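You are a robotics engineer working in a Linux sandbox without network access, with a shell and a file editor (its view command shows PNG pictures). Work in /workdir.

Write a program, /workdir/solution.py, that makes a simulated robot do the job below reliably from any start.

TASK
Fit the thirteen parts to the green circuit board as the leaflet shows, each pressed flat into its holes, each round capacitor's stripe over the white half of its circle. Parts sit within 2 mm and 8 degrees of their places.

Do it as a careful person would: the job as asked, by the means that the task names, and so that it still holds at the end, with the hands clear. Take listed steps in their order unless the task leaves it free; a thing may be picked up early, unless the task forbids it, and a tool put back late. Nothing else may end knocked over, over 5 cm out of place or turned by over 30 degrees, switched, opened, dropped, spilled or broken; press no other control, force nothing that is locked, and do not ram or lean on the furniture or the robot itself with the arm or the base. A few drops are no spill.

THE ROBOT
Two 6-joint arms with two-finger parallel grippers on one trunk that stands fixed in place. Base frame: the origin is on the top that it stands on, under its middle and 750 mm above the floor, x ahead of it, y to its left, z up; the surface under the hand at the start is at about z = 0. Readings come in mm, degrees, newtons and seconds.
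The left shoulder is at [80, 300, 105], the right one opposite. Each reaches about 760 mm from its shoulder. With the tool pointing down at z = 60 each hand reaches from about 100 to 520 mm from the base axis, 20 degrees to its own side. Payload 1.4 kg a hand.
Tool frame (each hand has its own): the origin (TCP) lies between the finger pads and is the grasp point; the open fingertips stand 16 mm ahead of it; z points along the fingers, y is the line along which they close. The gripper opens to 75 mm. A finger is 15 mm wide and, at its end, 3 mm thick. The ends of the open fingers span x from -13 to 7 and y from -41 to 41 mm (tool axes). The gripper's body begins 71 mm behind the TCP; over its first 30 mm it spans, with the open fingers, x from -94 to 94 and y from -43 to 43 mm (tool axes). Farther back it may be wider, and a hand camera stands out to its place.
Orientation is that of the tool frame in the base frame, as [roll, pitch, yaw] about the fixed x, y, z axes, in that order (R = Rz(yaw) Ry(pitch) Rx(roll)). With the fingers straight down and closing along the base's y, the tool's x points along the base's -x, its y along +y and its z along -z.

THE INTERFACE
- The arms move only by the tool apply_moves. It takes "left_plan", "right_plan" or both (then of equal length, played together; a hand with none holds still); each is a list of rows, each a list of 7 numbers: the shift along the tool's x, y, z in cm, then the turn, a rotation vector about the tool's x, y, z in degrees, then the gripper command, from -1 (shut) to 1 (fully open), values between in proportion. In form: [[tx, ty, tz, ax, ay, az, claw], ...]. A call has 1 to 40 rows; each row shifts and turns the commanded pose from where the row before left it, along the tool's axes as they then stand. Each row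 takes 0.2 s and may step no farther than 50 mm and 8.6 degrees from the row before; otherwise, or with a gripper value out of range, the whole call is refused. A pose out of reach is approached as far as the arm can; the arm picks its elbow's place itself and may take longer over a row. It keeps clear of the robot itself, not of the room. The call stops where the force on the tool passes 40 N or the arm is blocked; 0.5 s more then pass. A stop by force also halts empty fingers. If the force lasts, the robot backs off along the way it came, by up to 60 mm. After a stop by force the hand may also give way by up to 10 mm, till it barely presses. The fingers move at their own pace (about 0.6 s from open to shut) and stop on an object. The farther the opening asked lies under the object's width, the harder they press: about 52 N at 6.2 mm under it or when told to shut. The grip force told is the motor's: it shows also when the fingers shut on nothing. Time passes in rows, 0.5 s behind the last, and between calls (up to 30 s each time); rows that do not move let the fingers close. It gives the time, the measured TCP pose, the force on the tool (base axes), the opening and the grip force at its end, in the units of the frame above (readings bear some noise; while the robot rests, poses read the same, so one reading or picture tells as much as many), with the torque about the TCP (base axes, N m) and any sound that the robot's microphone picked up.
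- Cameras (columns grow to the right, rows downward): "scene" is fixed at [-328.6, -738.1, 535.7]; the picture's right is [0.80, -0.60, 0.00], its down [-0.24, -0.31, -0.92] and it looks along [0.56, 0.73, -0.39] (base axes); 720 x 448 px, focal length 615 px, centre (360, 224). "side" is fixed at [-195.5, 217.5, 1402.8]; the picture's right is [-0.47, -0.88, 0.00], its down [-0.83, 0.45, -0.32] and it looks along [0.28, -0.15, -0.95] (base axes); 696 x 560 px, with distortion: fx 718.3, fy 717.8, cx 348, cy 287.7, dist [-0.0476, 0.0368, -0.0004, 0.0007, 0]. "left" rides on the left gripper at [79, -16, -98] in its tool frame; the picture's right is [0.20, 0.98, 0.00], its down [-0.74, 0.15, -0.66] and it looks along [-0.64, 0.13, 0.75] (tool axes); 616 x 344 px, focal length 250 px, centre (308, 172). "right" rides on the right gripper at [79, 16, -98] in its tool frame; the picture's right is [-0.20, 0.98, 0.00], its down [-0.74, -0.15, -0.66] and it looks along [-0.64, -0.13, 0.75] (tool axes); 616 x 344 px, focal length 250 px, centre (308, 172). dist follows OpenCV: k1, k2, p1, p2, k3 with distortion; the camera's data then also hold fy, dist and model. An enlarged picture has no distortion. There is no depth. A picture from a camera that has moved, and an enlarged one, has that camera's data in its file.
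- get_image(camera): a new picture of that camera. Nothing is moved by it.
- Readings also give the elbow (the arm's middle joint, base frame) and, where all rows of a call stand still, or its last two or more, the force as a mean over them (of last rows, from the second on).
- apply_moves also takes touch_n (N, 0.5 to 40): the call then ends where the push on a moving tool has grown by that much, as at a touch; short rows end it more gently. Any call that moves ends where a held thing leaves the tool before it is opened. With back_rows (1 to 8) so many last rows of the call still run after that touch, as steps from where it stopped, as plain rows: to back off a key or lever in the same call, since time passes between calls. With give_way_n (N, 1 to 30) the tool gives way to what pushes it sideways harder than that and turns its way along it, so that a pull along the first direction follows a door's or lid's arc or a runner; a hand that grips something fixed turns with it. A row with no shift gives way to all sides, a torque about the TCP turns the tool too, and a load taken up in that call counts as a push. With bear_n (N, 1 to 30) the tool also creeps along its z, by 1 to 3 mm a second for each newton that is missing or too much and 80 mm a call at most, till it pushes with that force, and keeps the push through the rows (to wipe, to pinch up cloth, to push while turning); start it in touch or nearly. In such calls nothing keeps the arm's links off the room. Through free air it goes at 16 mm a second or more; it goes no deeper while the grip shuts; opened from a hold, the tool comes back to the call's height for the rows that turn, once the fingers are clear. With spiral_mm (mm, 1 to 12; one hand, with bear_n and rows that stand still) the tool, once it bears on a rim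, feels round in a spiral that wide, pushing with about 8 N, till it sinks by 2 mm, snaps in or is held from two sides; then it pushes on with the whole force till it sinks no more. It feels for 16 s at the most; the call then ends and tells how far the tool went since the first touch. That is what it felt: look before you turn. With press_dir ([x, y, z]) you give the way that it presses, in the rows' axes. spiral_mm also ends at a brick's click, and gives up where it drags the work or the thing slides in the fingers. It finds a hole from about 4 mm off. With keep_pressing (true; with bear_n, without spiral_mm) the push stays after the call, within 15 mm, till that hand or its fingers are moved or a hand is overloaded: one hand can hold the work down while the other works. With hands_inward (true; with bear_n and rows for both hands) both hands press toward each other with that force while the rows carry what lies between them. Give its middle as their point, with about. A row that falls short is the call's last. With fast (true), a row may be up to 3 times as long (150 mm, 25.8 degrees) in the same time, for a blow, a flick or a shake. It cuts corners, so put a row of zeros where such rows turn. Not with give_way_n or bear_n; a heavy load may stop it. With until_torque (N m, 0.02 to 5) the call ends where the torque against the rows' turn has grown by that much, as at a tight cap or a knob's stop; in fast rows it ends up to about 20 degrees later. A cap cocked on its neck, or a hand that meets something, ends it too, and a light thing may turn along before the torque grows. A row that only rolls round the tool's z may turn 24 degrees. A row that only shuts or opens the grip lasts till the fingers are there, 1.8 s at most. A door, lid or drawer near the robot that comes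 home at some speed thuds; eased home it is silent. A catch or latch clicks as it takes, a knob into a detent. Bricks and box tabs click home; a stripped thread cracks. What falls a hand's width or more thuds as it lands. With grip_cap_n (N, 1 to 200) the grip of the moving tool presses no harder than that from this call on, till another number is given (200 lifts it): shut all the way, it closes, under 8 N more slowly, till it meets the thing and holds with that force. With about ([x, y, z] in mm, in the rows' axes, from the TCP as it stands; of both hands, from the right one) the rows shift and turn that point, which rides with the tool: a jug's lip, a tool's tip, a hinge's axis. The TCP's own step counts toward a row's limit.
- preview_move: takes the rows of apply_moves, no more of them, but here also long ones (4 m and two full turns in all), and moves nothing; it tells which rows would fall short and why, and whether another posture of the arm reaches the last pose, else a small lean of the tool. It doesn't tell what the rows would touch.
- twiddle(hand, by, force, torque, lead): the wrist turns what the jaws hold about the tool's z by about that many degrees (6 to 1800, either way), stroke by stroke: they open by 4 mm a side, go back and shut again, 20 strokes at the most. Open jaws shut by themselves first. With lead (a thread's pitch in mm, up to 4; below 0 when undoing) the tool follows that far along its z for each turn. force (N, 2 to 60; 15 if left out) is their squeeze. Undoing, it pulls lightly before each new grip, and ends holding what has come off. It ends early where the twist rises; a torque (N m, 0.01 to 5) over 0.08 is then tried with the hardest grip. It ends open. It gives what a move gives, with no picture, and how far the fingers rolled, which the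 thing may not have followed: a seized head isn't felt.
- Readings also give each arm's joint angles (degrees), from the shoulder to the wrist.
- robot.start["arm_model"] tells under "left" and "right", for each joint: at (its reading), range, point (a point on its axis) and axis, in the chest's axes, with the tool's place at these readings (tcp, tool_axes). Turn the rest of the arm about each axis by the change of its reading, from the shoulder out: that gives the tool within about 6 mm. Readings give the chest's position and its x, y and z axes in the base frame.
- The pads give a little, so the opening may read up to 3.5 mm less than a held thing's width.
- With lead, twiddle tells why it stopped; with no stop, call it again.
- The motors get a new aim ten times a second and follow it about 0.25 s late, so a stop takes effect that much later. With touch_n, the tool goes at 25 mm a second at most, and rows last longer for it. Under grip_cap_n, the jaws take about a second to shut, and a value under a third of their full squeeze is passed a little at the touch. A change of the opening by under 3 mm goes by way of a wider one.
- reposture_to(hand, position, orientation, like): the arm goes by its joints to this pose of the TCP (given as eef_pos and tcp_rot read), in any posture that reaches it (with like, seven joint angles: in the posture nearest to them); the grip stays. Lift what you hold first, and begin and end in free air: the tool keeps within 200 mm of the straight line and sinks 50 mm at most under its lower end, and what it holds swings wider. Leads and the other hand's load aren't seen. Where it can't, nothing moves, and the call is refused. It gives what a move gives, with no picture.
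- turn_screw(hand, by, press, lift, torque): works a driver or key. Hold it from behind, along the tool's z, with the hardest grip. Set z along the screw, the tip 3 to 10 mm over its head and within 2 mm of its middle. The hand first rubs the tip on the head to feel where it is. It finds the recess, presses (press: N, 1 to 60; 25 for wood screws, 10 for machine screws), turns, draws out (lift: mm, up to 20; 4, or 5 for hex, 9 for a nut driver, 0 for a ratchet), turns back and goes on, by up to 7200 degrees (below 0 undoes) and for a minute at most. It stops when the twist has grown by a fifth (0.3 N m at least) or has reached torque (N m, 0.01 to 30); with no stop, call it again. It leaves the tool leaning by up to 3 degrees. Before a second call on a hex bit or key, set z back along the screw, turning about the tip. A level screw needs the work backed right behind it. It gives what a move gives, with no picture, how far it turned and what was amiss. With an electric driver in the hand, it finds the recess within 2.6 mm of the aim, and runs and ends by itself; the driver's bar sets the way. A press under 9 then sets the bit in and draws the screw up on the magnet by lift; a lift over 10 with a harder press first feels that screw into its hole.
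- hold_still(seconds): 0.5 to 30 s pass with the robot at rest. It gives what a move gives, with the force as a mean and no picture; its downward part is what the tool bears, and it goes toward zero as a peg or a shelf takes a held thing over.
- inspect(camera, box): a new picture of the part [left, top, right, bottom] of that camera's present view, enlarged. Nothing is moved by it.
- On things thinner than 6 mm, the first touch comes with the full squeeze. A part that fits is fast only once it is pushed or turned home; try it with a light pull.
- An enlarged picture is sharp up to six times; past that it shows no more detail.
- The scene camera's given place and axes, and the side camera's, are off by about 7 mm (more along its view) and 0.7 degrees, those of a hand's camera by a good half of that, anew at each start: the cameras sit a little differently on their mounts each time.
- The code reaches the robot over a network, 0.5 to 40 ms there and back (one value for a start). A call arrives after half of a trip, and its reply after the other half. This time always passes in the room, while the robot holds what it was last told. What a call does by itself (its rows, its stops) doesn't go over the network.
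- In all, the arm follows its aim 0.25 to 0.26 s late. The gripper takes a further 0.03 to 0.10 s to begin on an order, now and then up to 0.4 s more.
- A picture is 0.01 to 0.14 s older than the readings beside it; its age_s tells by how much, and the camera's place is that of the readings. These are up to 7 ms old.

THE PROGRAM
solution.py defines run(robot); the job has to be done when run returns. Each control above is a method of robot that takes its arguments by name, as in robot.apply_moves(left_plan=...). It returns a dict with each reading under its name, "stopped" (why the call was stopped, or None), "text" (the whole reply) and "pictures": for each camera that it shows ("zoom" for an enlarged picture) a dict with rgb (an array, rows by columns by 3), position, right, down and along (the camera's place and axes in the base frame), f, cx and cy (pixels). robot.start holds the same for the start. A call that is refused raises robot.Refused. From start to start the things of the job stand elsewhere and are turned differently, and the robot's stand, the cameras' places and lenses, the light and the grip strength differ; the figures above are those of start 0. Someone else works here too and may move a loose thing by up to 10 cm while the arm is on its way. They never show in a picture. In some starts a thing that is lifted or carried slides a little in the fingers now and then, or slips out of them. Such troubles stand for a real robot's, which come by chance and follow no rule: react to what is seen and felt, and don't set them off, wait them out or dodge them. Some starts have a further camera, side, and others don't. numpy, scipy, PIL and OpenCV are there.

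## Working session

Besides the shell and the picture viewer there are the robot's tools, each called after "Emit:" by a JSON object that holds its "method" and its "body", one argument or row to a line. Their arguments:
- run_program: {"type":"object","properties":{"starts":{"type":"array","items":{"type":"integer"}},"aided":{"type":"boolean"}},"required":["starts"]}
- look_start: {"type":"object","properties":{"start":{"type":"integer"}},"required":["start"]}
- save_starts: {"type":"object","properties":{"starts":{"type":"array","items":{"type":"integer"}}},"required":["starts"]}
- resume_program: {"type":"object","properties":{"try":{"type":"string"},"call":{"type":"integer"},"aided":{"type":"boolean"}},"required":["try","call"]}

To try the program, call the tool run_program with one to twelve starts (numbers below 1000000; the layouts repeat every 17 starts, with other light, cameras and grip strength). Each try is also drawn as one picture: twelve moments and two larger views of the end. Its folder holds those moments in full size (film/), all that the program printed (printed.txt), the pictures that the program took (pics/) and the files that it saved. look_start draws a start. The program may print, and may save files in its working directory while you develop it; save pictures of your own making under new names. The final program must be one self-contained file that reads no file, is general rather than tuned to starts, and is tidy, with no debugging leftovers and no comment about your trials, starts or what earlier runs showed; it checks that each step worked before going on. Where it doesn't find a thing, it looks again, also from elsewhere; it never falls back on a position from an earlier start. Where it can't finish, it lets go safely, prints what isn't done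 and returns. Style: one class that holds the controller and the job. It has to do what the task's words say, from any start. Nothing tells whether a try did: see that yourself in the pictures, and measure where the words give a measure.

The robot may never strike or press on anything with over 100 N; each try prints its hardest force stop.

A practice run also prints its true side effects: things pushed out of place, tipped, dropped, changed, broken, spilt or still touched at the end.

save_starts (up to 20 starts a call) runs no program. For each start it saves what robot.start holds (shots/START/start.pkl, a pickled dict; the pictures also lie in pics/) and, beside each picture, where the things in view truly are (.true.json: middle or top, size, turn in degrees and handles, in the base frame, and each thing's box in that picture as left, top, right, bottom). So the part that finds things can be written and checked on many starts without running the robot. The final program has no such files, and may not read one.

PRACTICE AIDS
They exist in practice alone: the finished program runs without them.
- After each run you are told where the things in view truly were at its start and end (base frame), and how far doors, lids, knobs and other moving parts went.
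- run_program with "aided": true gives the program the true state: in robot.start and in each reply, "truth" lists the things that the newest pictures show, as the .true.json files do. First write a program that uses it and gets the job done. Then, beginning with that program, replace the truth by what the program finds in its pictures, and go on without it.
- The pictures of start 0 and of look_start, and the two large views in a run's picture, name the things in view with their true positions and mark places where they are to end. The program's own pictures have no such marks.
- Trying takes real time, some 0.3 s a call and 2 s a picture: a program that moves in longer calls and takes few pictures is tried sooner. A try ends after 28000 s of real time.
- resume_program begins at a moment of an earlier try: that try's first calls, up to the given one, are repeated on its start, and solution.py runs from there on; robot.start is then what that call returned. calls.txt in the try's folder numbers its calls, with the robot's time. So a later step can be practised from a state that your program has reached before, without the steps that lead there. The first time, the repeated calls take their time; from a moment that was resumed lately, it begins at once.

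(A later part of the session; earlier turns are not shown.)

```bash
cd /workdir; cat src/c_parts.py; cat src/d_fit.py; cat src/o_survey.py
```

```text
# ---------------------------------------------------------------- the parts and the fingers

# For each kind: the size of its body, its pins, the paint that marks it out, and whether it is round.
# A part's origin is the middle of its underside; fitted, its axes are the board's.
KINDS = {"terminal": ((12, 16, 15), ((-2, -3.8), (-2, 3.8)), "green", False),
         "inlet": ((16, 24, 15), ((5, -4.3), (5, 4.3)), "dark", False),
         "varistor": ((8, 18, 20), ((0, -3.8), (0, 3.8)), "blue", False),
         "film capacitor": ((10, 26, 19), ((0, -11), (0, 11)), "yellow", False),
         "coil": ((13.2, 13.2, 22), ((-3, 0), (3, 0)), "copper", True),
         "choke": ((24, 18, 23.5), ((-6.5, -5), (6.5, -5), (-6.5, 5), (6.5, 5)), "copper", False),
         "small capacitor": ((12.6, 12.6, 25), ((-2.5, 0), (2.5, 0)), "green", True),
         "transformer": ((36, 38, 30), ((-8, 15), (8, 15), (-13, -15), (13, -15)), "yellow", False),
         "large capacitor": ((25, 25, 32), ((-5, 0), (5, 0)), "dark", True),
         "silver heat sink": ((36, 14, 32), ((-14, 1), (14, 1), (0, -4.6)), "metal", False),
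         "black heat sink": ((36, 14, 32), ((-14, 1), (14, 1), (0, -4.6)), "dark", False)}
STRIPE = 36.0


def capacitor_model(radius, height, disc, sleeve, stripe, legs):
    """A can with a crimped rim and a bright lid, its stripe toward -x."""
    can = [(radius - 0.55, 2.75), (radius, 3.6), (radius, height - 0.75), (radius - 0.75, height)]
    rim = [(radius - 0.75, 0.0), (radius, 0.75), (radius, 2.0), (radius - 0.55, 2.75)]
    pieces = [piece(lathe(can), sleeve), piece(lathe(rim), sleeve, crease=0.0),
              piece(lathe([(disc, height - 1), (disc, height + 0.15)]), "light", 1.2, 1.2, False)]
    marks = []
    for out in axis_rot(2, [180 - STRIPE, 180 + STRIPE])[:, :, 0]:
        side, lid = out * (radius + 0.1), UP * (height + 0.1)
        marks += [mark(side + 3.8 * UP, side + (height - 0.8) * UP, out), mark(lid + disc * out, lid + (radius - 0.8) * out, UP)]
    model = build_model(pieces + legs, marks)
    x, y, z = model.spots[:, :3].T
    out = np.hypot(x, y)
    model.spots[(x < -out * np.cos(np.radians(STRIPE))) & (out > disc) & (z > 0.2), 7] = PAINTS.index(stripe)
    return model


def part_model(name):
    """What a kind of part looks like."""
    legs, paint = pins(*KINDS[name][1]), KINDS[name][2]
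    if name == "small capacitor":
        return capacitor_model(6.4, 25.2, 4.0, paint, "cream", legs)
    if name == "large capacitor":
        return capacitor_model(12.5, 32.1, 7.8, paint, "light", legs)
    if name == "film capacitor":
        pieces = [piece(bevelled(5.02, 13.05, (0, 19.35), 0.8), paint)]
    elif name == "varistor":
        pieces = [piece(bevelled(4.02, 9.04, (0, 20.35), 0.8), paint)]
    elif name == "terminal":
        pieces = [piece(bevelled(6.04, 8.05, (0, 15.3), 0.8), paint)]
        for y in (-3.83, 3.83):
            pieces += [piece(lathe([(2.5, 14.5), (2.5, 15.6)], (-2, y, 0), sides=12), "metal", 1.2, 1.2, False),
                       piece(corners((5, 6.15), (y - 2.2, y + 2.2), (2.5, 8.1)), "dark", 1.2, 1.2, False)]
    elif name == "inlet":
        pieces = [piece(bevelled((-1, 8.03), 12.05, (0, 15.2), 0.5), paint),
                  piece(bevelled((-8.03, -1), 12.05, (0, 15.2), 0.25), paint),
                  piece(corners((-8.1, -7), 10.1, (3.0, 13.0)), paint, 0.7, 0.7, False)]
        pieces += [piece(corners((3, 8.25), (y - 1.45, y + 1.45), (0, 15.4)), "metal", 1.2, 0.3, False) for y in (-4.3, 4.3)]
    elif name == "choke":
        pieces = [piece(bevelled(12.03, 9.03, (0, 3.2), 0.3), "dark"), piece(bevelled(12.1, 2.5, (20.5, 23.55), 0.3), "dark")]
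        pieces += [piece(corners((x - 0.5, x + 0.5), 9, (3.2, 20.4)), "dark", 0.7, 0.2) for x in (-8.8, 0, 8.8)]
        pieces += [piece(lathe([(8.1, x - 3.9), (8.1, x + 3.9)], (0, 0, 11.8), 0, 24), paint) for x in (-4.4, 4.4)]
        pieces += [piece(corners((x - 1.2, x + 1.2), 2.5, (3.2, 20.5)), "dark", 0.7, 0.3) for x in (-10.7, 10.7)]
    elif name == "transformer":
        pieces = [piece(bevelled(17, 19, (0, 4.8), 0.4), "dark"), piece(bevelled(18, 13, (4.8, 30.1), 1.2), paint),
                  piece(np.r_[corners(11.1, 12.4, (7, 26.8)), corners(6.5, 17.6, (10, 24))], paint, 0.4, 0.0),
                  piece(lathe([(2.8, 29), (2.8, 30.3)], (-12, -9.25, 0), sides=16), "red", 3.0, 3.0, False)]
    elif name == "coil":
        pieces = [piece(lathe([(6.15, 0), (6.55, 0.4), (6.55, 2.7)]), "dark"),
                  piece(lathe([(6.5, 2.7), (6.5, 18.7)]), paint, crease=0.1),
                  piece(lathe([(4.1, 18.7), (4.1, 21.35), (3.6, 21.85)], sides=24), "dark")]
    else:
        pieces = [piece(bevelled(18, (-2.2, 0.6), (0, 32.15), 0.2), paint), piece(bevelled(7.8, (-6.9, -2.2), (4, 24.2), 0.3), "dark"),
                  piece(lathe([(2.6, -7.9), (2.6, -6.9)], (0, 0, 19.4), 1, 16), "metal", hides=False)]
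        pieces += [piece(corners((x - 0.6, x + 0.6), (0.6, 6.85), (0, 32.15)), paint, 0.5, 0.15) for x in np.linspace(-17.4, 17.4, 7)]
        pieces += [piece(corners((x - 0.5, x + 0.5), (-4.9, -4.3), (0, 4)), "metal", 0.4, 0.0, False) for x in (-5.4, 0, 5.4)]
    return build_model(pieces + legs)


def resting_poses(cloud, weight_at):
    """The poses in which a convex body stays put on a level floor."""
    hull = ConvexHull(cloud)
    poses = []
    for plane in np.unique(hull.equations.round(4), axis=0):
        face = cloud[np.abs(cloud @ plane[:3] + plane[3]) < 0.02]
        axis = np.cross(plane[:3], -UP)
        tilt = np.degrees(np.arccos(np.clip(-plane[2], -1, 1)))
        T = pose(rot(tilt * (unit(axis) if np.linalg.norm(axis) > 1e-6 else np.array([1.0, 0, 0]))), [0, 0, -plane[3]])
        outline = cv2.convexHull(carry(T, face)[:, :2].astype(np.float32))
        if cv2.pointPolygonTest(outline, tuple(carry(T, [weight_at])[0, :2]), True) > 0.3:
            poses.append(T)
    return np.array(poses)


def build_kind(name):
    size, places, paint, is_round = KINDS[name]
    size = np.array(size, float)
    centre = np.array([0, 0, size[2] / 2])
    flips = [(0, 0, 0), (180, 0, 0)] + ([] if is_round else [(0, 180, 0), (0, 0, 180)])
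    twins = twist([(0, 0, 0) + f for f in flips])
    if is_round:
        twins = (twins[:, None] @ pose(axis_rot(2, np.arange(0, 360, 10.0)))).reshape(-1, 4, 4)
        body = lathe([(size[0] / 2, 0), (size[0] / 2, size[2])], sides=12)
    else:
        body = corners(size[0] / 2, size[1] / 2, (0, size[2]))
        for axis in range(3):
            if abs(size[axis - 1] - size[axis - 2]) < 2.5:
                twins = np.concatenate([twins, twins @ turn(90 * np.eye(3)[axis])])
    tips = np.array([(x, y, -PIN_LENGTH) for x, y in places])
    rests = resting_poses(np.r_[body, tips], centre)
    if name == "large capacitor":
        rests = np.concatenate([rests, [shift(0, 0, PIN_LENGTH)] * 4])
    low, high = np.r_[-size[:2] / 2, -PIN_LENGTH], size * (0.5, 0.5, 1)
    cells = np.ceil((high - low) / 14).astype(int)
    middles = low + (np.indices(cells).reshape(3, -1).T + 0.5) * (high - low) / cells
    balls = np.c_[middles, np.full(len(middles), 0.42 * np.linalg.norm((high - low) / cells))]
    either_way = name in ("film capacitor", "varistor", "coil", "choke")
    model = part_model(name)
    legs = Record(edges=np.concatenate([mark(tip * (1, 1, 0.1), tip * (1, 1, 0.95), -UP) for tip in tips]), middle=np.zeros(3),
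                  line_width=1.0, swell=1e-3, body=model.body, layers=())
    return Record(name=name, size=size, centre=centre, paint=paint, round=is_round, striped=is_round and not either_way,
                  body=body, tips=tips, balls=balls, model=model, legs=legs, twins=shift(centre) @ twins @ shift(-centre),
                  rests=np.concatenate([rests, [np.eye(4)]]), symmetries=pose(axis_rot(2, [0.0, 180.0][:1 + either_way])))


# Cuts through a finger from its tip back: z, least and most x, and y of its inner and outer face beyond half the opening.
FINGER = np.array([(16.0, -4.6, 7.0, 0.0, 1.8), (0.2, -19.0, 7.3, 0.05, 4.4), (-13.0, -29.4, 7.4, 0.7, 6.6),
                   (-31.0, -47.8, 7.6, 1.8, 14.0), (-44.0, -69.0, 7.8, 2.6, 20.0), (-53.0, -94.0, 8.0, 3.2, 24.0),
                   (-70.0, -94.0, 8.0, 4.0, 24.0)])
OPEN = 75.0


def finger_points(width, side, cuts):
    return np.array([(x, side * (width / 2 + y), z) for z, *spans in FINGER[cuts] for x in spans[:2] for y in spans[2:]])


@lru_cache(maxsize=None)
def finger_screen(width):
    """The fingers and the gripper's body as convex bodies in the tool frame."""
    bodies = [finger_points(width, side, cuts) for side in (-1, 1) for cuts in ([0, 1, 2], [2, 3], [3, 4, 5, 6])]
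    return bundle([faces_of(b) for b in bodies + [corners((-94, 7), 43, (-95, -62))]])


# ---------------------------------------------------------------- fitting a model to pictures

def project(view, points):
    """Pixels and depths of points."""
    local = (points - view.camera[:3, 3]) @ view.camera[:3, :3]
    depth = np.maximum(local[..., 2], 1e-3)
    return local[..., :2] / depth[..., None] * view.f + view.centre, depth


def sample(image, pixels):
    pixels = pixels.astype(np.float32)
    return cv2.remap(image, pixels[..., 0], pixels[..., 1], cv2.INTER_LINEAR, borderMode=cv2.BORDER_REPLICATE)


def in_picture(view, pixels, border=2):
    return ((pixels >= border) & (pixels <= np.array(view.rgb.shape[1::-1]) - 1 - border)).all(-1)


def tones(view):
    """The picture as brightness and two colour differences, evened out for its exposure."""
    if view.tones is None:
        root = np.sqrt(view.rgb.astype(np.float32) + 8)
        mix = np.array([[0.3, 0.5, 0.2], [1.0, -1.0, 0.0], [0.5, 0.5, -1.0]], np.float32)
        view.tones = cv2.GaussianBlur(cv2.transform(root / np.median(root[::8, ::8]), mix), (0, 0), 0.9)
    return view.tones


def seen_edges(model, eye):
    """Points, directions and weights of the edges that show from an eye, in the model's frame."""
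    e = model.edges
    ray = eye - e[:, :3]
    one, two = (ray * e[:, 6:9]).sum(1) > 0, (ray * e[:, 9:12]).sum(1) > 0
    weight = np.where(one != two, e[:, 12], e[:, 13] * one)
    k = np.flatnonzero(weight)
    k = k[~hidden(model.body, e[k, :3], eye, -0.05)]
    return e[k, :3], e[k, 3:6], weight[k] * np.linalg.norm(np.cross(e[k, 3:6], unit(ray[k])), axis=1)


def seen_spots(model, eye):
    """Points, seen areas and paints of the face spots that show from an eye."""
    s = model.spots
    facing = (unit(eye - s[:, :3]) * s[:, 3:6]).sum(1)
    k = np.flatnonzero(facing > 0.15)
    k = k[~hidden(model.body, s[k, :3], eye, -0.05)]
    return s[k, :3], s[k, 6] * facing[k], s[k, 7].astype(int)


def unscreened(view, points, grow=0.6):
    """Which points neither the balls nor the convex bodies that a view knows of hide from it."""
    eye = view.camera[:3, 3]
    balls = view.balls[:, :3] - eye
    along = np.clip(unit(points - eye) @ balls.T, 0, np.linalg.norm(points - eye, axis=1)[:, None])
    clear = ((balls ** 2).sum(1) - along ** 2 > view.balls[:, 3] ** 2).all(1)
    for frame, pack in view.screens:
        back = inv(frame)
        clear[clear] = ~hidden(pack, carry(back, points[clear]), carry(back, [eye])[0], grow)
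    return clear


def screened(view, screens):
    """A view with some more bodies that hide things in it."""
    return Record(**{**vars(view), "tones": tones(view), "screens": view.screens + list(screens)})


def trace_edges(model, T, view, slide, reach, thin=1):
    """Look across each of the model's edges, up to reach mm to each side, for steps or white lines in the picture."""
    points, along, weight = (a[::thin] for a in seen_edges(model, carry(inv(T), [view.camera[:3, 3]])[0]))
    points, along = carry(T, points) + view.camera[:3, :2] @ slide, along @ T[:3, :3].T
    pixels, depth = project(view, points)
    keep = in_picture(view, pixels, 4) & unscreened(view, points)
    if keep.sum() < 6:
        return None
    points, along, weight, pixels, depth = (a[keep] for a in (points, along, weight * thin, pixels, depth))
    across = unit(np.cross(along, points - view.camera[:3, 3]))
    scale = (view.f / depth)[:, None]
    normal = unit(across @ view.camera[:3, :2])
    gain = np.linalg.norm(across @ view.camera[:3, :2], axis=1)
    step = max(reach / 16, 0.7 / scale.mean())
    offsets = step * np.arange(-np.ceil(reach / step) - 2, np.ceil(reach / step) + 3)
    line = pixels[:, None] + (normal * scale)[:, None] * offsets[:, None]
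    glaring = sample(view.rgb, pixels[:, None] + (normal * scale)[:, None] * [[-1.0], [1.0]]).min((1, 2)) > GLARE
    weight = weight * np.where(glaring, 0.3, 1.0)
    side = (normal[:, ::-1] * [1, -1] * scale * 0.35)[:, None]
    rows = [sample(tones(view), line + k * side) for k in (-1, 0, 1)]
    mean = (rows[0] + rows[1] + rows[2]) / 3
    if model.line_width:
        lag = max(1, round(max(model.line_width, 2 / scale.mean()) / step))
        light = np.pad(mean[..., 0] + mean[..., 1], ((0, 0), (lag - 1, lag - 1)), "edge")
        one, two = light[:, lag:-lag] - light[:, :-2 * lag], light[:, lag:-lag] - light[:, 2 * lag:]
        slope = np.maximum(np.minimum(one + two, 5 * np.minimum(one, two)), 0) / 6
    else:
        rise = ((mean[:, 2:] - mean[:, :-2]) ** 2).sum(-1)
        stray = ((rows[2] - rows[0])[:, 1:-1] ** 2).sum(-1) * (step / 0.35) ** 2
        slope = np.sqrt(np.maximum(rise - stray, 0)) / min(1.0, 2 * step * scale.mean() / 3)
    before, peak, after = slope[:, :-2], slope[:, 1:-1], slope[:, 2:]
    strength = np.where((peak > before) & (peak >= after), peak ** 2 / (peak ** 2 + EDGE_STEP ** 2), 0)
    best = np.argsort(-strength, axis=1)[:, :6]
    before, peak, after, strength = (np.take_along_axis(a, best, 1) for a in (before, peak, after, strength))
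    offset = offsets[2:-2][best] + step * np.clip((before - after) / (2 * (before + after - 2 * peak) - 1e-9), -0.5, 0.5)
    return Record(points=points, across=across / gain[:, None], weight=weight, offset=offset, strength=strength, pixels=pixels)


EDGE_STEP, GLARE = 0.035, 232
FINE = ((0.9, 0.3, 0.15), (0.7, 0.15, 0.11))
WIDE = ((3.2, 1.6, 0.9), (2.2, 0.9, 0.5), (1.4, 0.5, 0.3))


def doubts(R, shifts, turns):
    """The covariance of a pose that may shift along and turn about the axes R by these spreads."""
    R = np.kron(np.eye(2), R[:3, :3])
    return R @ np.diag(np.r_[shifts, turns] ** 2.0) @ R.T


def belief(T, covariance):
    return T, np.linalg.inv(covariance)


def refine(model, T, views, stages, prior=None, slides=None):
    """Pull a model's pose onto the edges in the views.

    Each stage is (reach, first spread, last spread) in mm. The prior is a pose with an information matrix for
    shifts of the model's middle and turns about it. Each view may slide sideways by its own doubt, and the model
    may swell by some percent, as its seen size tells little about its distance.
    """
    slides = np.zeros((len(views), 2)) if slides is None else slides.copy()
    x = np.zeros(7 + slides.size)
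    hold = np.repeat([1 / v.doubt ** 2 for v in views], 2)
    for reach, first, last in stages:
        centre = carry(T, [model.middle])[0]
        rows, traces = [], []
        for (k, view), layer in product(enumerate(views), (model, *model.layers)):
            trace = trace_edges(layer, T, view, slides[k], reach, 2 if reach > 1.5 else 1)
            if trace:
                J = np.zeros((len(trace.points), len(x)))
                J[:, :3], J[:, 3:6] = trace.across, np.radians(np.cross(trace.points - centre, trace.across))
                J[:, 6 + 2 * k:8 + 2 * k] = trace.across @ view.camera[:3, :2]
                J[:, -1] = (trace.across * (trace.points - centre)).sum(1) / 100
                rows.append(J)
                traces.append(trace)
        if not traces:
            return None
        J = np.concatenate(rows)
        weight, offset, strength = (np.concatenate([getattr(t, n) for t in traces]) for n in ("weight", "offset", "strength"))
        base, pull = np.diag(np.r_[[1e-3] * 3, [3e-4] * 3, hold, model.swell ** -2]), np.r_[np.zeros(6), -hold * slides.ravel(), 0]
        if prior:
            wanted = np.r_[carry(prior[0], [model.middle])[0] - centre, rotvec(prior[0] @ inv(T))]
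            base[:6, :6] += prior[1]
            pull[:6] = prior[1] @ wanted
        x[:-1] = 0
        for spread in np.geomspace(first, last, 4):
            match = strength * np.exp(-0.5 * ((offset - (J @ x)[:, None]) / spread) ** 2)
            match *= (weight / (match.sum(1) + 0.3) / (4 * spread ** 2))[:, None]
            information = base + (J.T * match.sum(1)) @ J
            x = np.linalg.solve(information, pull + J.T @ (match * offset).sum(1))
        T = shift(centre + x[:3]) @ turn(x[3:6]) @ shift(-centre) @ T
        slides += x[6:-1].reshape(-1, 2)
    support = (strength * np.exp(-0.5 * ((offset - (J @ x)[:, None]) / max(last, 0.16)) ** 2)).max(1)
    return Record(pose=T, slides=slides, swell=x[-1], support=support @ weight / weight.sum(), length=weight.sum(),
                  evidence=(support - 0.36) @ weight, spread=np.linalg.inv(information)[:6, :6])

    # ------------------------------------------------------------ finding the parts

    def scan(self, spots, count):
        """Whole pictures from above that between them show each of some spots from several places."""
        for hand in HANDS:
            self.rest(hand)
        hands, postures, eyes, worth = [], [], [], []
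        for hand in (hand for hand in HANDS if not self.held[hand]):
            self.width[hand] = OPEN
            q, places = (np.concatenate(a) for a in zip(*(self.viewpoints(hand, [spot], 230, 380, (60, 90), 300)
                                                          for spot in self.rng.choice(spots, 40))))
            rays = spots - places[:, None]
            steep = ramp(-unit(rays)[..., 2], 0.6, 0.9) * ramp(np.linalg.norm(rays, axis=-1), 600, 350)
            if self.leaflet:
                lines = spots[:, None] - rays[:, :, None] * np.array([[0.05], [0.15], [0.3], [0.5]])
                steep *= gaps(as_balls(lines), self.walls, 1.0) > 0
            hands += [hand] * len(q)
            postures += list(q)
            eyes += list(places)
            worth += list(steep * self.shown(hand, self.tool_at(hand, q), spots, 6))
        need, fresh, chosen, views = np.ones(len(spots)), np.ones(len(eyes)), [], []
        for _ in range(min(count, len(eyes))):
            k = np.argmax(fresh * (worth @ need))
            need *= 1 - 0.6 * worth[k]
            fresh *= ramp(np.linalg.norm(eyes - eyes[k], axis=1), 10, 130)
            chosen.append(k)
        for hand in HANDS:
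            for _ in self.tour(hand, [postures[k] for k in chosen if hands[k] == hand]):
                views.append(self.look(hand))
        return views

    def two_views(self, spot, span, hands=HANDS):
        """Close views of a spot from two sides, by the hand that gets there best."""
        for near, far in ((140, 230), (200, 340), (280, 480)):
            for hand in sorted(hands, key=lambda hand: (abs(spot[1] - SIDE[hand] * BASE_Y) - 120 * self.is_out(hand))):
                if self.held[hand]:
                    continue
                self.rest(OTHER[hand])
                self.width[hand] = OPEN
                q, eyes = self.viewpoints(hand, corners(16, 16, 10) + spot, near, far, (42, 85), 5000)
                outlooks, views = unit(eyes - spot), []
                cost = -4 * self.unblocked(spot, eyes) - 1.5 * outlooks[:, 2]
                for _ in range(4 if len(q) > 10 else 0):
                    k = np.argmin(cost + np.abs(q - self.true_joints(hand)).max(1) / 80)
                    apart = np.degrees(np.arccos(np.clip(outlooks @ outlooks[k], -1, 1)))
                    try:
                        self.travel(hand, q[k])
                    except NoWay:
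                        cost += 3 * ramp(apart, 25, 10)
                        continue
                    views.append(self.look(hand, spot, span))
                    views[-1].doubt = 0.8
                    if len(views) == 2:
                        return views
                    cost += 5 * ramp(apart, 45, 0)
        return []

    def unblocked(self, spot, eyes):
        """The share of the sight lines to a spot's surroundings that no obstacle crosses, for each eye."""
        ends = corners(9, 9, 0.0)[::2] + spot
        lines = ends[:, None] + unit(eyes[:, None] - ends)[:, :, None] * np.array([8, 16, 25, 36, 50, 75, 110.0])[:, None]
        blocks = [b for b in self.blocks() if gaps(as_balls(spot[None]), [b]) > 1]
        return (gaps(as_balls(lines), blocks, 5.0) > 0).mean(1)

    def screen(self, view, without=None, fixtures=False):
        """A view with the parts, and maybe the fixtures, that may hide things in it."""
        screens = [block_screen(b, 2.5) for b in self.fixtures[:3] if fixtures]
        for part in self.parts:
            pixel, depth = project(view, carry(part.pose, [part.kind.model.middle])[0])
            if part is not without and part.block and in_picture(view, pixel, -1.3 * part.kind.model.radius * view.f / max(depth, 40)):
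                screens.append((part.pose, part.kind.model.body))
        return screened(view, screens)

    def examine(self, spot, kinds, doubt=6.0):
        """Look closely at a spot; the best fit of one of some kinds of part there, or None."""
        floor = floor_heights(self.fixtures, spot)
        centre = np.r_[spot[:2], floor + 10]
        half = max(kind.model.radius for kind in kinds) + 2.5 * doubt
        views = [self.screen(view, fixtures=True) for view in self.two_views(centre, 2 * half)]
        if not views:
            return None
        maps = [cue_maps(view, centre, half) for view in views]
        trials = [(*rough_poses(kind, maps, centre, floor, self.rng, doubt, 4000), kind) for kind in kinds]
        fits = []
        for poses, _, kind in sorted(trials, key=lambda trial: -trial[1][0])[:3]:
            fit = find_pose(kind, views, maps, poses)
            if fit and fit.score > max([15] + [0.5 * other.score for other in fits]):
                fit = improve(kind, fit, views, maps, self.rng)
                fit.kind, fit.quality = kind, fit.support + 0.2 * fit.colour
                fits.append(fit)
        return best_fit(fit for fit in fits if fit.support > 0.44 and fit.quality > 0.52 and fit.score > 55)

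    def lacking(self, quality=0.0):
        """The kinds of which not all parts are found, by fits of some quality."""
        found = [part.kind.name for part in self.parts if part.quality > quality]
        return [kind for name, kind in self.kinds.items() if found.count(name) < [step[0] for step in STEPS].count(name)]

    def take_in(self, fit):
        """Note a part that was found. Of too many of one kind, the loose one that fits worst is dropped."""
        part = Record(kind=fit.kind, quality=fit.quality, slot=None, grip=None, fitted=False, fast=False, sure=True, hemmed=False)
        self.lay(part, fit.pose)
        self.oddments = [b for b in self.oddments if not covered(b, fit.pose[:3, 3], 10)]
        wanted = any(kind is fit.kind for kind in self.lacking())
        self.parts.append(part)
        if not wanted:
            self.forget(min((p for p in self.loose() if p.kind is fit.kind), key=lambda p: p.quality))

    def loose(self):
        return [part for part in self.parts if not part.fitted and not self.holder(part)]

    def forget(self, part):
        self.parts = [other for other in self.parts if other is not part]

    def survey(self, around=None):
        """Look for the parts that are lacking, all over the bench or round a place."""
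        cells = bench_cells(self.board)
        spots = cells[9:195:13, 40:-35:13].reshape(-1, 3)
        if around is not None:
            spots = spots[np.argsort(np.linalg.norm(spots - around, axis=1))[:50]]
        views = self.scan(spots, 16 if around is None else 5)
        if not self.leaflet:
            self.leaflet = find_leaflet(views, self.board, self.rng)
            self.walls = [self.leaflet, *back_blocks(self.board)]
        chart = chart_bench(views, cells, self.fixtures, self.walls)
        for part in self.loose():
            if chart.odd[footprint(part.kind, part.pose, cells, 0)].mean() < 0.25:
                self.forget(part)
        tries = np.zeros(chart.odd.shape)
        place = self.board[:3, 3] if around is None else around
        unlikely = ramp(np.linalg.norm(cells - place, axis=-1), *((470, 520) if around is None else (110, 200)))
        for _ in range(32 if around is None else 6):
            for part in self.loose():
                chart.small &= ~footprint(part.kind, part.pose, cells, 6)
            depth = blob_depths(chart)
            merit = np.minimum(depth, 8) + 0.15 * depth - 6 * unlikely - 3 * tries
            merit[(depth < 5) | (cells[..., 0] > 515)] = -np.inf
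            near = 1 - np.linalg.norm(cells - self.tool(max(HANDS, key=self.is_out))[:3, 3], axis=-1) / 120
            k = np.unravel_index(np.argmax(merit + near * (merit > 8)), merit.shape)
            if merit[k] < (2 if self.lacking() else 7) or not self.lacking(0.68):
                break
            fit = self.examine(cells[k], self.kinds.values())
            if fit:
                self.take_in(fit)
            tries += np.linalg.norm(cells - cells[k], axis=-1) < (9 if fit else 12 + depth[k])
        unknown = [b for b in blob_blocks(chart) if not any(covered(b, part.pose[:3, 3]) for part in self.parts)]
        radius = np.inf if around is None else 110
        self.oddments = [b for b in self.oddments if distance(b.pose, shift(place)) > radius]
        self.oddments += [b for b in unknown if distance(b.pose, shift(place)) <= radius]

    def comb_board(self, around, radius):
        """Look for lacking parts on the board and its holder, where the map of the bench tells nothing."""
        spots = carry(self.board, [(u, v, 0) for u in np.linspace(-100, 100, 6) for v in (-40, 0, 40)])
        apart = np.linalg.norm((spots - around)[:, :2], axis=1)
        for spot in spots[np.argsort(apart)[:(apart < radius).sum()]]:
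            fit = self.lacking() and self.examine(spot, self.lacking(), 12.0)
            if fit:
                self.take_in(fit)
```

```bash
cd /workdir; cat src/b_shapes.py; cat t_ex.py t_250.py t_map.py; cat runs/043_start282/printed.txt; cat runs/043_start264/printed.txt | cut -c1-100 | uniq -f2 | head -40
```

```text
# ---------------------------------------------------------------- shapes

PAINTS = ("dark", "metal", "light", "yellow", "blue", "green", "cream", "copper", "red")
PIN_LENGTH, PIN_RADIUS = 4.7, 0.48


def corners(x, y, z):
    """The corners of a box; each span is a pair or a half width."""
    spans = [(-s, s) if np.isscalar(s) else s for s in (x, y, z)]
    return np.array(np.meshgrid(*spans, indexing="ij"), float).reshape(3, -1).T


def bevelled(x, y, z, bevel):
    points = corners(x, y, z)
    inward = bevel * np.sign(points.mean(0) - points)
    return np.concatenate([points + inward * keep for keep in 1 - np.eye(3)])


def lathe(profile, at=(0, 0, 0), axis=2, sides=32):
    """The points of a round body, from (radius, height) pairs."""
    a = (np.arange(sides) + 0.5) * 2 * np.pi / sides
    rings = [np.c_[r * np.cos(a), r * np.sin(a), np.full(sides, h)] for r, h in profile]
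    return np.roll(np.concatenate(rings), axis + 1, axis=1) + at


def faces_of(points):
    """The planes that bound a convex body: rows (n, d), with n . x + d below 0 inside."""
    return np.unique(ConvexHull(points).equations.round(5), axis=0)


def bundle(bodies):
    """Convex bodies, each given by its planes, packed for ray tests."""
    return Record(planes=np.concatenate(bodies).astype(np.float32), first=np.cumsum([0] + [len(b) for b in bodies[:-1]]))


def hidden(pack, points, eye, grow):
    """Which points a packed set of bodies, grown by a margin, hides from the eye."""
    if len(points) > 5000:
        return np.concatenate([hidden(pack, some, eye, grow) for some in batches(points, 4000)])
    normals, offsets = pack.planes[:, :3], pack.planes[:, 3:] - np.float32(grow)
    here = normals @ points.T.astype(np.float32) + offsets
    there = normals @ eye.astype(np.float32)[:, None] + offsets
    crossing = here / (here - there + np.float32(1e-9))
    enter = np.where(here > 0, np.where(there > 0, 2, crossing), 0)
    leave = np.where(there > 0, crossing, 1)
    return (np.maximum.reduceat(enter, pack.first) < np.minimum.reduceat(leave, pack.first)).any(0)


def piece(points, paint, outline=1.0, crease=0.4, hides=True):
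    """A convex piece of a model. Its outline and its creases count by these weights."""
    return Record(points=np.asarray(points, float), paint=paint, outline=outline, crease=crease, hides=hides)


def pins(*places):
    profile = [(0.1, -PIN_LENGTH), (PIN_RADIUS, 1.2 - PIN_LENGTH), (PIN_RADIUS, 0.0)]
    return [piece(lathe(profile, (x, y, 0), sides=8), "metal", 1.6, 0.0, False) for x, y in places]


def mark(start, end, normal):
    """A line between two paints on a model's face, as rows of its edge table."""
    count = max(1, round(np.linalg.norm(end - start) / 0.9))
    points = start + (np.arange(count)[:, None] + 0.5) / count * (end - start)
    return np.c_[points, np.tile(np.r_[unit(end - start), normal, normal, 0.0, 1.2], (count, 1))]


def build_model(pieces, marks=(), spacing=0.9):
    """Sample points on the edges and the faces of the pieces.

    An edge row holds a point, a direction, the two faces' normals, and its weights as outline and as crease.
    A spot row holds a point, a normal, an area and a paint.
    """
    edges, spots = list(marks), []
    rng = np.random.default_rng(0)
    for p in pieces:
        hull = ConvexHull(p.points)
        normals = hull.equations[:, :3]
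        one, corner = np.divmod(np.arange(hull.neighbors.size), 3)
        two = hull.neighbors.ravel()
        fold = (normals[one] * normals[two]).sum(1)
        keep = (one < two) & (fold < 0.9995)
        one, two, corner, fold = one[keep], two[keep], corner[keep], fold[keep]
        start = p.points[hull.simplices[one, (corner + 1) % 3]]
        along = p.points[hull.simplices[one, (corner + 2) % 3]] - start
        length = np.linalg.norm(along, axis=1)
        count = np.maximum(1, np.round(length / spacing)).astype(int)
        k = np.repeat(np.arange(len(count)), count)
        t = (np.arange(len(k)) - (np.cumsum(count) - count)[k] + 0.5) / count[k]
        share = np.minimum(length / count, 2 * spacing)[k] * (length[k] > 0.35)
        edges.append(np.c_[start[k] + t[:, None] * along[k], unit(along)[k], normals[one[k]], normals[two[k]],
                           share * p.outline, share * p.crease * (fold[k] < 0.85)])
        triangles = p.points[hull.simplices]
        area = np.linalg.norm(np.cross(triangles[:, 1] - triangles[:, 0], triangles[:, 2] - triangles[:, 0]), axis=1) / 2
        count = int(np.ceil(area.sum() / 4))
        k = np.searchsorted(np.cumsum(area), (np.arange(count) + 0.5) * area.sum() / count)
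        places = np.einsum("nc,ncd->nd", rng.dirichlet(np.ones(3), count), triangles[k])
        spots.append(np.c_[places, normals[k], np.full(count, area.sum() / count), np.full(count, PAINTS.index(p.paint))])
    edges, spots = np.concatenate(edges), np.concatenate(spots)
    cloud = np.concatenate([p.points for p in pieces])
    middle = (cloud.min(0) + cloud.max(0)) / 2
    return Record(edges=edges[edges[:, 12] + edges[:, 13] > 0], spots=spots, middle=middle, sketches=None, line_width=0.0, swell=1.2,
                  layers=(), radius=np.linalg.norm(cloud - middle, axis=1).max(),
                  body=bundle([faces_of(p.points) for p in pieces if p.hides]))
from dev import *
def load_view(d):
    v=Record(**{k:x for k,x in d.items() if k!='jpg'});v.rgb=cv2.imdecode(d['jpg'],1)[:,:,::-1].copy();v.tones=None;return v
if __name__=='__main__':
    ims=[]
    for f in sorted(glob.glob(sys.argv[1]+'/v/ex*.pkl'))[:8]:
        d=pickle.load(open(f,'rb'))
        for x in d['views']:
            v=load_view(x);im=v.rgb[:,:,::-1].copy();p=project(v,np.r_[d['spot'][:2],d['floor']+10])[0]
            cv2.circle(im,tuple(p.astype(int).tolist()),4,(0,0,255),1);cv2.putText(im,f[-10:-4]+' '+v.hand+' '+d['kinds'][0]+' '+str(v.white.round(2)),(5,20),0,.6,(0,0,255),2);ims.append(cv2.resize(im,None,fx=.55,fy=.55))
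    cv2.imwrite('tmp/a.png',np.vstack([np.hstack(ims[i:i+4]) for i in range(0,len(ims)-3,4)]))
from dev import *
import json
c=fake();k=c.kinds['large capacitor']
def view(n,hand):
    j=json.load(open(f'runs/036_start250/pics/{n}_zoom.json'));rgb=cv2.imread(f'runs/036_start250/pics/{n}_zoom.png')[:,:,::-1].copy()
    cam=pose(rot(rotvec(np.stack([j[a] for a in('right','down','along')],1))),j['position'])
    v=Record(rgb=rgb,f=j['f'],centre=np.array([j['cx'],j['cy']])-.5,tones=None,hand=hand,white=np.ones(3),doubt=1e-3,camera=cam,screens=[],balls=np.zeros((0,4)));v.tool=cam@inv(camera_mount(hand));return v
for h in HANDS:
    v=view(1142,h);print(h,'tool',v.tool[:3,3],'z',v.tool[:3,2],'y',v.tool[:3,1],inverse(h,v.tool))
v=view(1142,'right')
for w in(44,50,55):
    tips=carry(v.tool,[[-3,w/2,16],[-3,-w/2,16]]);print(w,tips,project(v,tips)[0])
print('rests',k.rests[:,2,:3],k.rests[:,2,3],k.size)
# fit capacitor free
best=[]
for a in range(0,360,30):
  for r in k.rests:
    P=turn(0,0,a)@r
    ray=v.camera[:3,:3]@np.r_[(np.array([425,128])-v.centre)/v.f,1];m=carry(P,[k.centre])[0];x=v.camera[:3,3]+ray*(m[2]-v.camera[2,3])/ray[2];P=shift(x-m)@P
    f=follow_part(k,v,P,doubts(np.eye(4),(4,4,2),(10,10,10)),6)
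    if f:best.append((f.support+.2*f.colour,carry(f.pose,[k.centre])[0].round(),f.pose[:3,2].round(2)))
for b in sorted(best,key=lambda b:-b[0])[:5]:print(b)
import glob,json,os,sys,cv2,numpy as np
d=sys.argv[1];lo,hi=float(sys.argv[2]),float(sys.argv[3]);step=int(sys.argv[4]) if len(sys.argv)>4 else 1
calls=[l.split() for l in open(d+'/calls.txt')]
pc=[c for c in calls if c[3] in('inspect','get_image')]
fs=sorted([f for f in glob.glob(d+'/pics/*.json') if not os.path.basename(f).startswith('000')],key=lambda f:int(os.path.basename(f).split('_')[0]))
ims=[]
for c,f in list(zip(pc,fs)):
    if lo<=float(c[1])<=hi:
        im=cv2.resize(cv2.imread(f[:-4]+'png'),(320,179),interpolation=cv2.INTER_AREA);cv2.putText(im,'%s %ss'%(os.path.basename(f).split('_')[0],c[1][:-2]),(4,14),0,.5,(0,0,255),1);ims.append(im)
ims=ims[::step];print(len(ims))
while len(ims)%5:ims.append(0*ims[0])
cv2.imwrite('/tmp/a.png',np.vstack([np.hstack(ims[i:i+5]) for i in range(0,len(ims),5)]))
1612 s: no free way for the right arm
1738 s: the black heat sink doesn't sit well
1844 s: the black heat sink doesn't sit well
All parts are fitted.
714 s: the coil has left the right fingers
789 s: no hand can take the coil
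2003 s: the terminal doesn't sit well
2013 s: the terminal doesn't show in the right hand
All parts are fitted.
```

```bash
cd /workdir; cut -c1-100 runs/043_start264/printed.txt | head -60 | awk '{print}' | head -45; python3 t_map.py runs/043_start264 690 800 1
```

```text
714 s: the coil has left the right fingers
751 s: the coil has left the right fingers
789 s: no hand can take the coil
808 s: no hand can take the coil
828 s: no hand can take the coil
846 s: no hand can take the coil
863 s: no hand can take the coil
881 s: no hand can take the coil
900 s: no hand can take the coil
916 s: no hand can take the coil
933 s: no hand can take the coil
949 s: no hand can take the coil
967 s: no hand can take the coil
984 s: no hand can take the coil
1002 s: no hand can take the coil
1020 s: no hand can take the coil
1036 s: no hand can take the coil
1053 s: no hand can take the coil
1072 s: no hand can take the coil
1089 s: no hand can take the coil
1106 s: no hand can take the coil
1123 s: no hand can take the coil
1140 s: no hand can take the coil
1158 s: no hand can take the coil
1176 s: no hand can take the coil
1193 s: no hand can take the coil
1209 s: no hand can take the coil
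1226 s: no hand can take the coil
1244 s: no hand can take the coil
1262 s: no hand can take the coil
2003 s: the terminal doesn't sit well
2013 s: the terminal doesn't show in the right hand
2020 s: the terminal doesn't show in the right hand
2021 s: the terminal doesn't show in the right hand
2023 s: the terminal doesn't show in the right hand
All parts are fitted.
14
```

View /tmp/a.png

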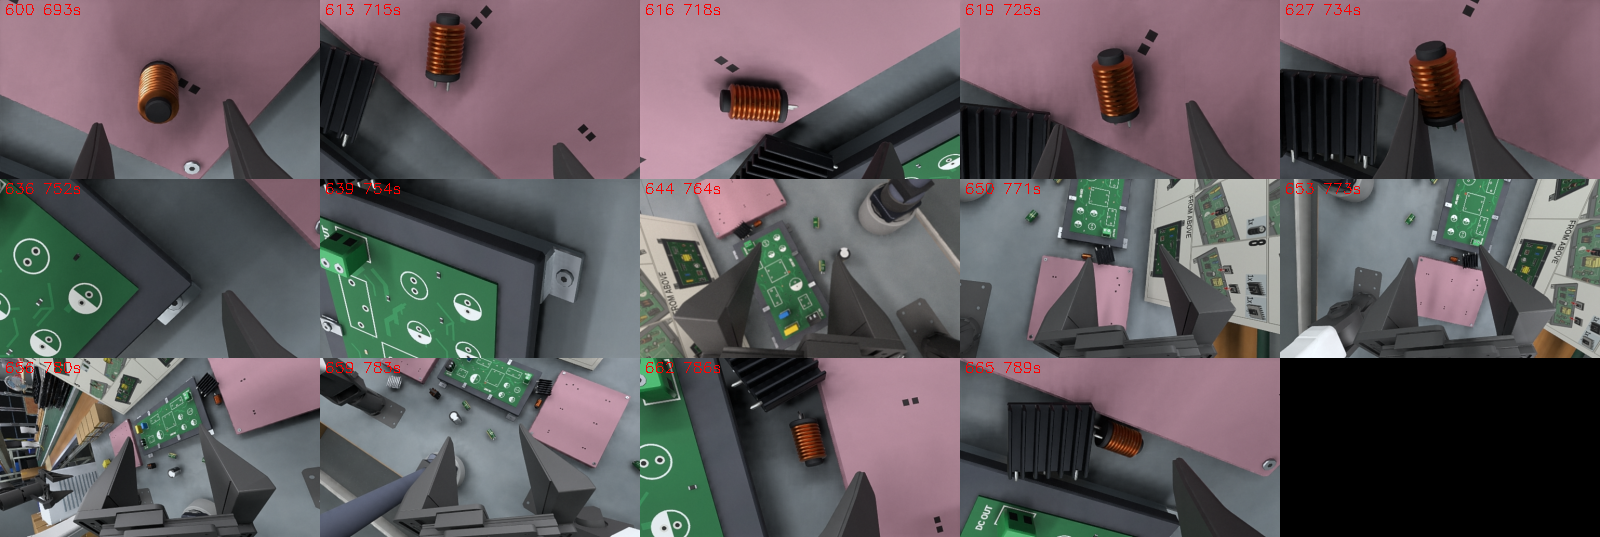

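```bash
cd /workdir; python3 t_map.py runs/043_start264 1260 2700 6; tail -3 runs/043_start264/calls.txt | cut -c1-150
```

```text
35
1612 2347.9 s inspect
1613 2348.4 s preview_move
1614 2352.1 s apply_moves
```

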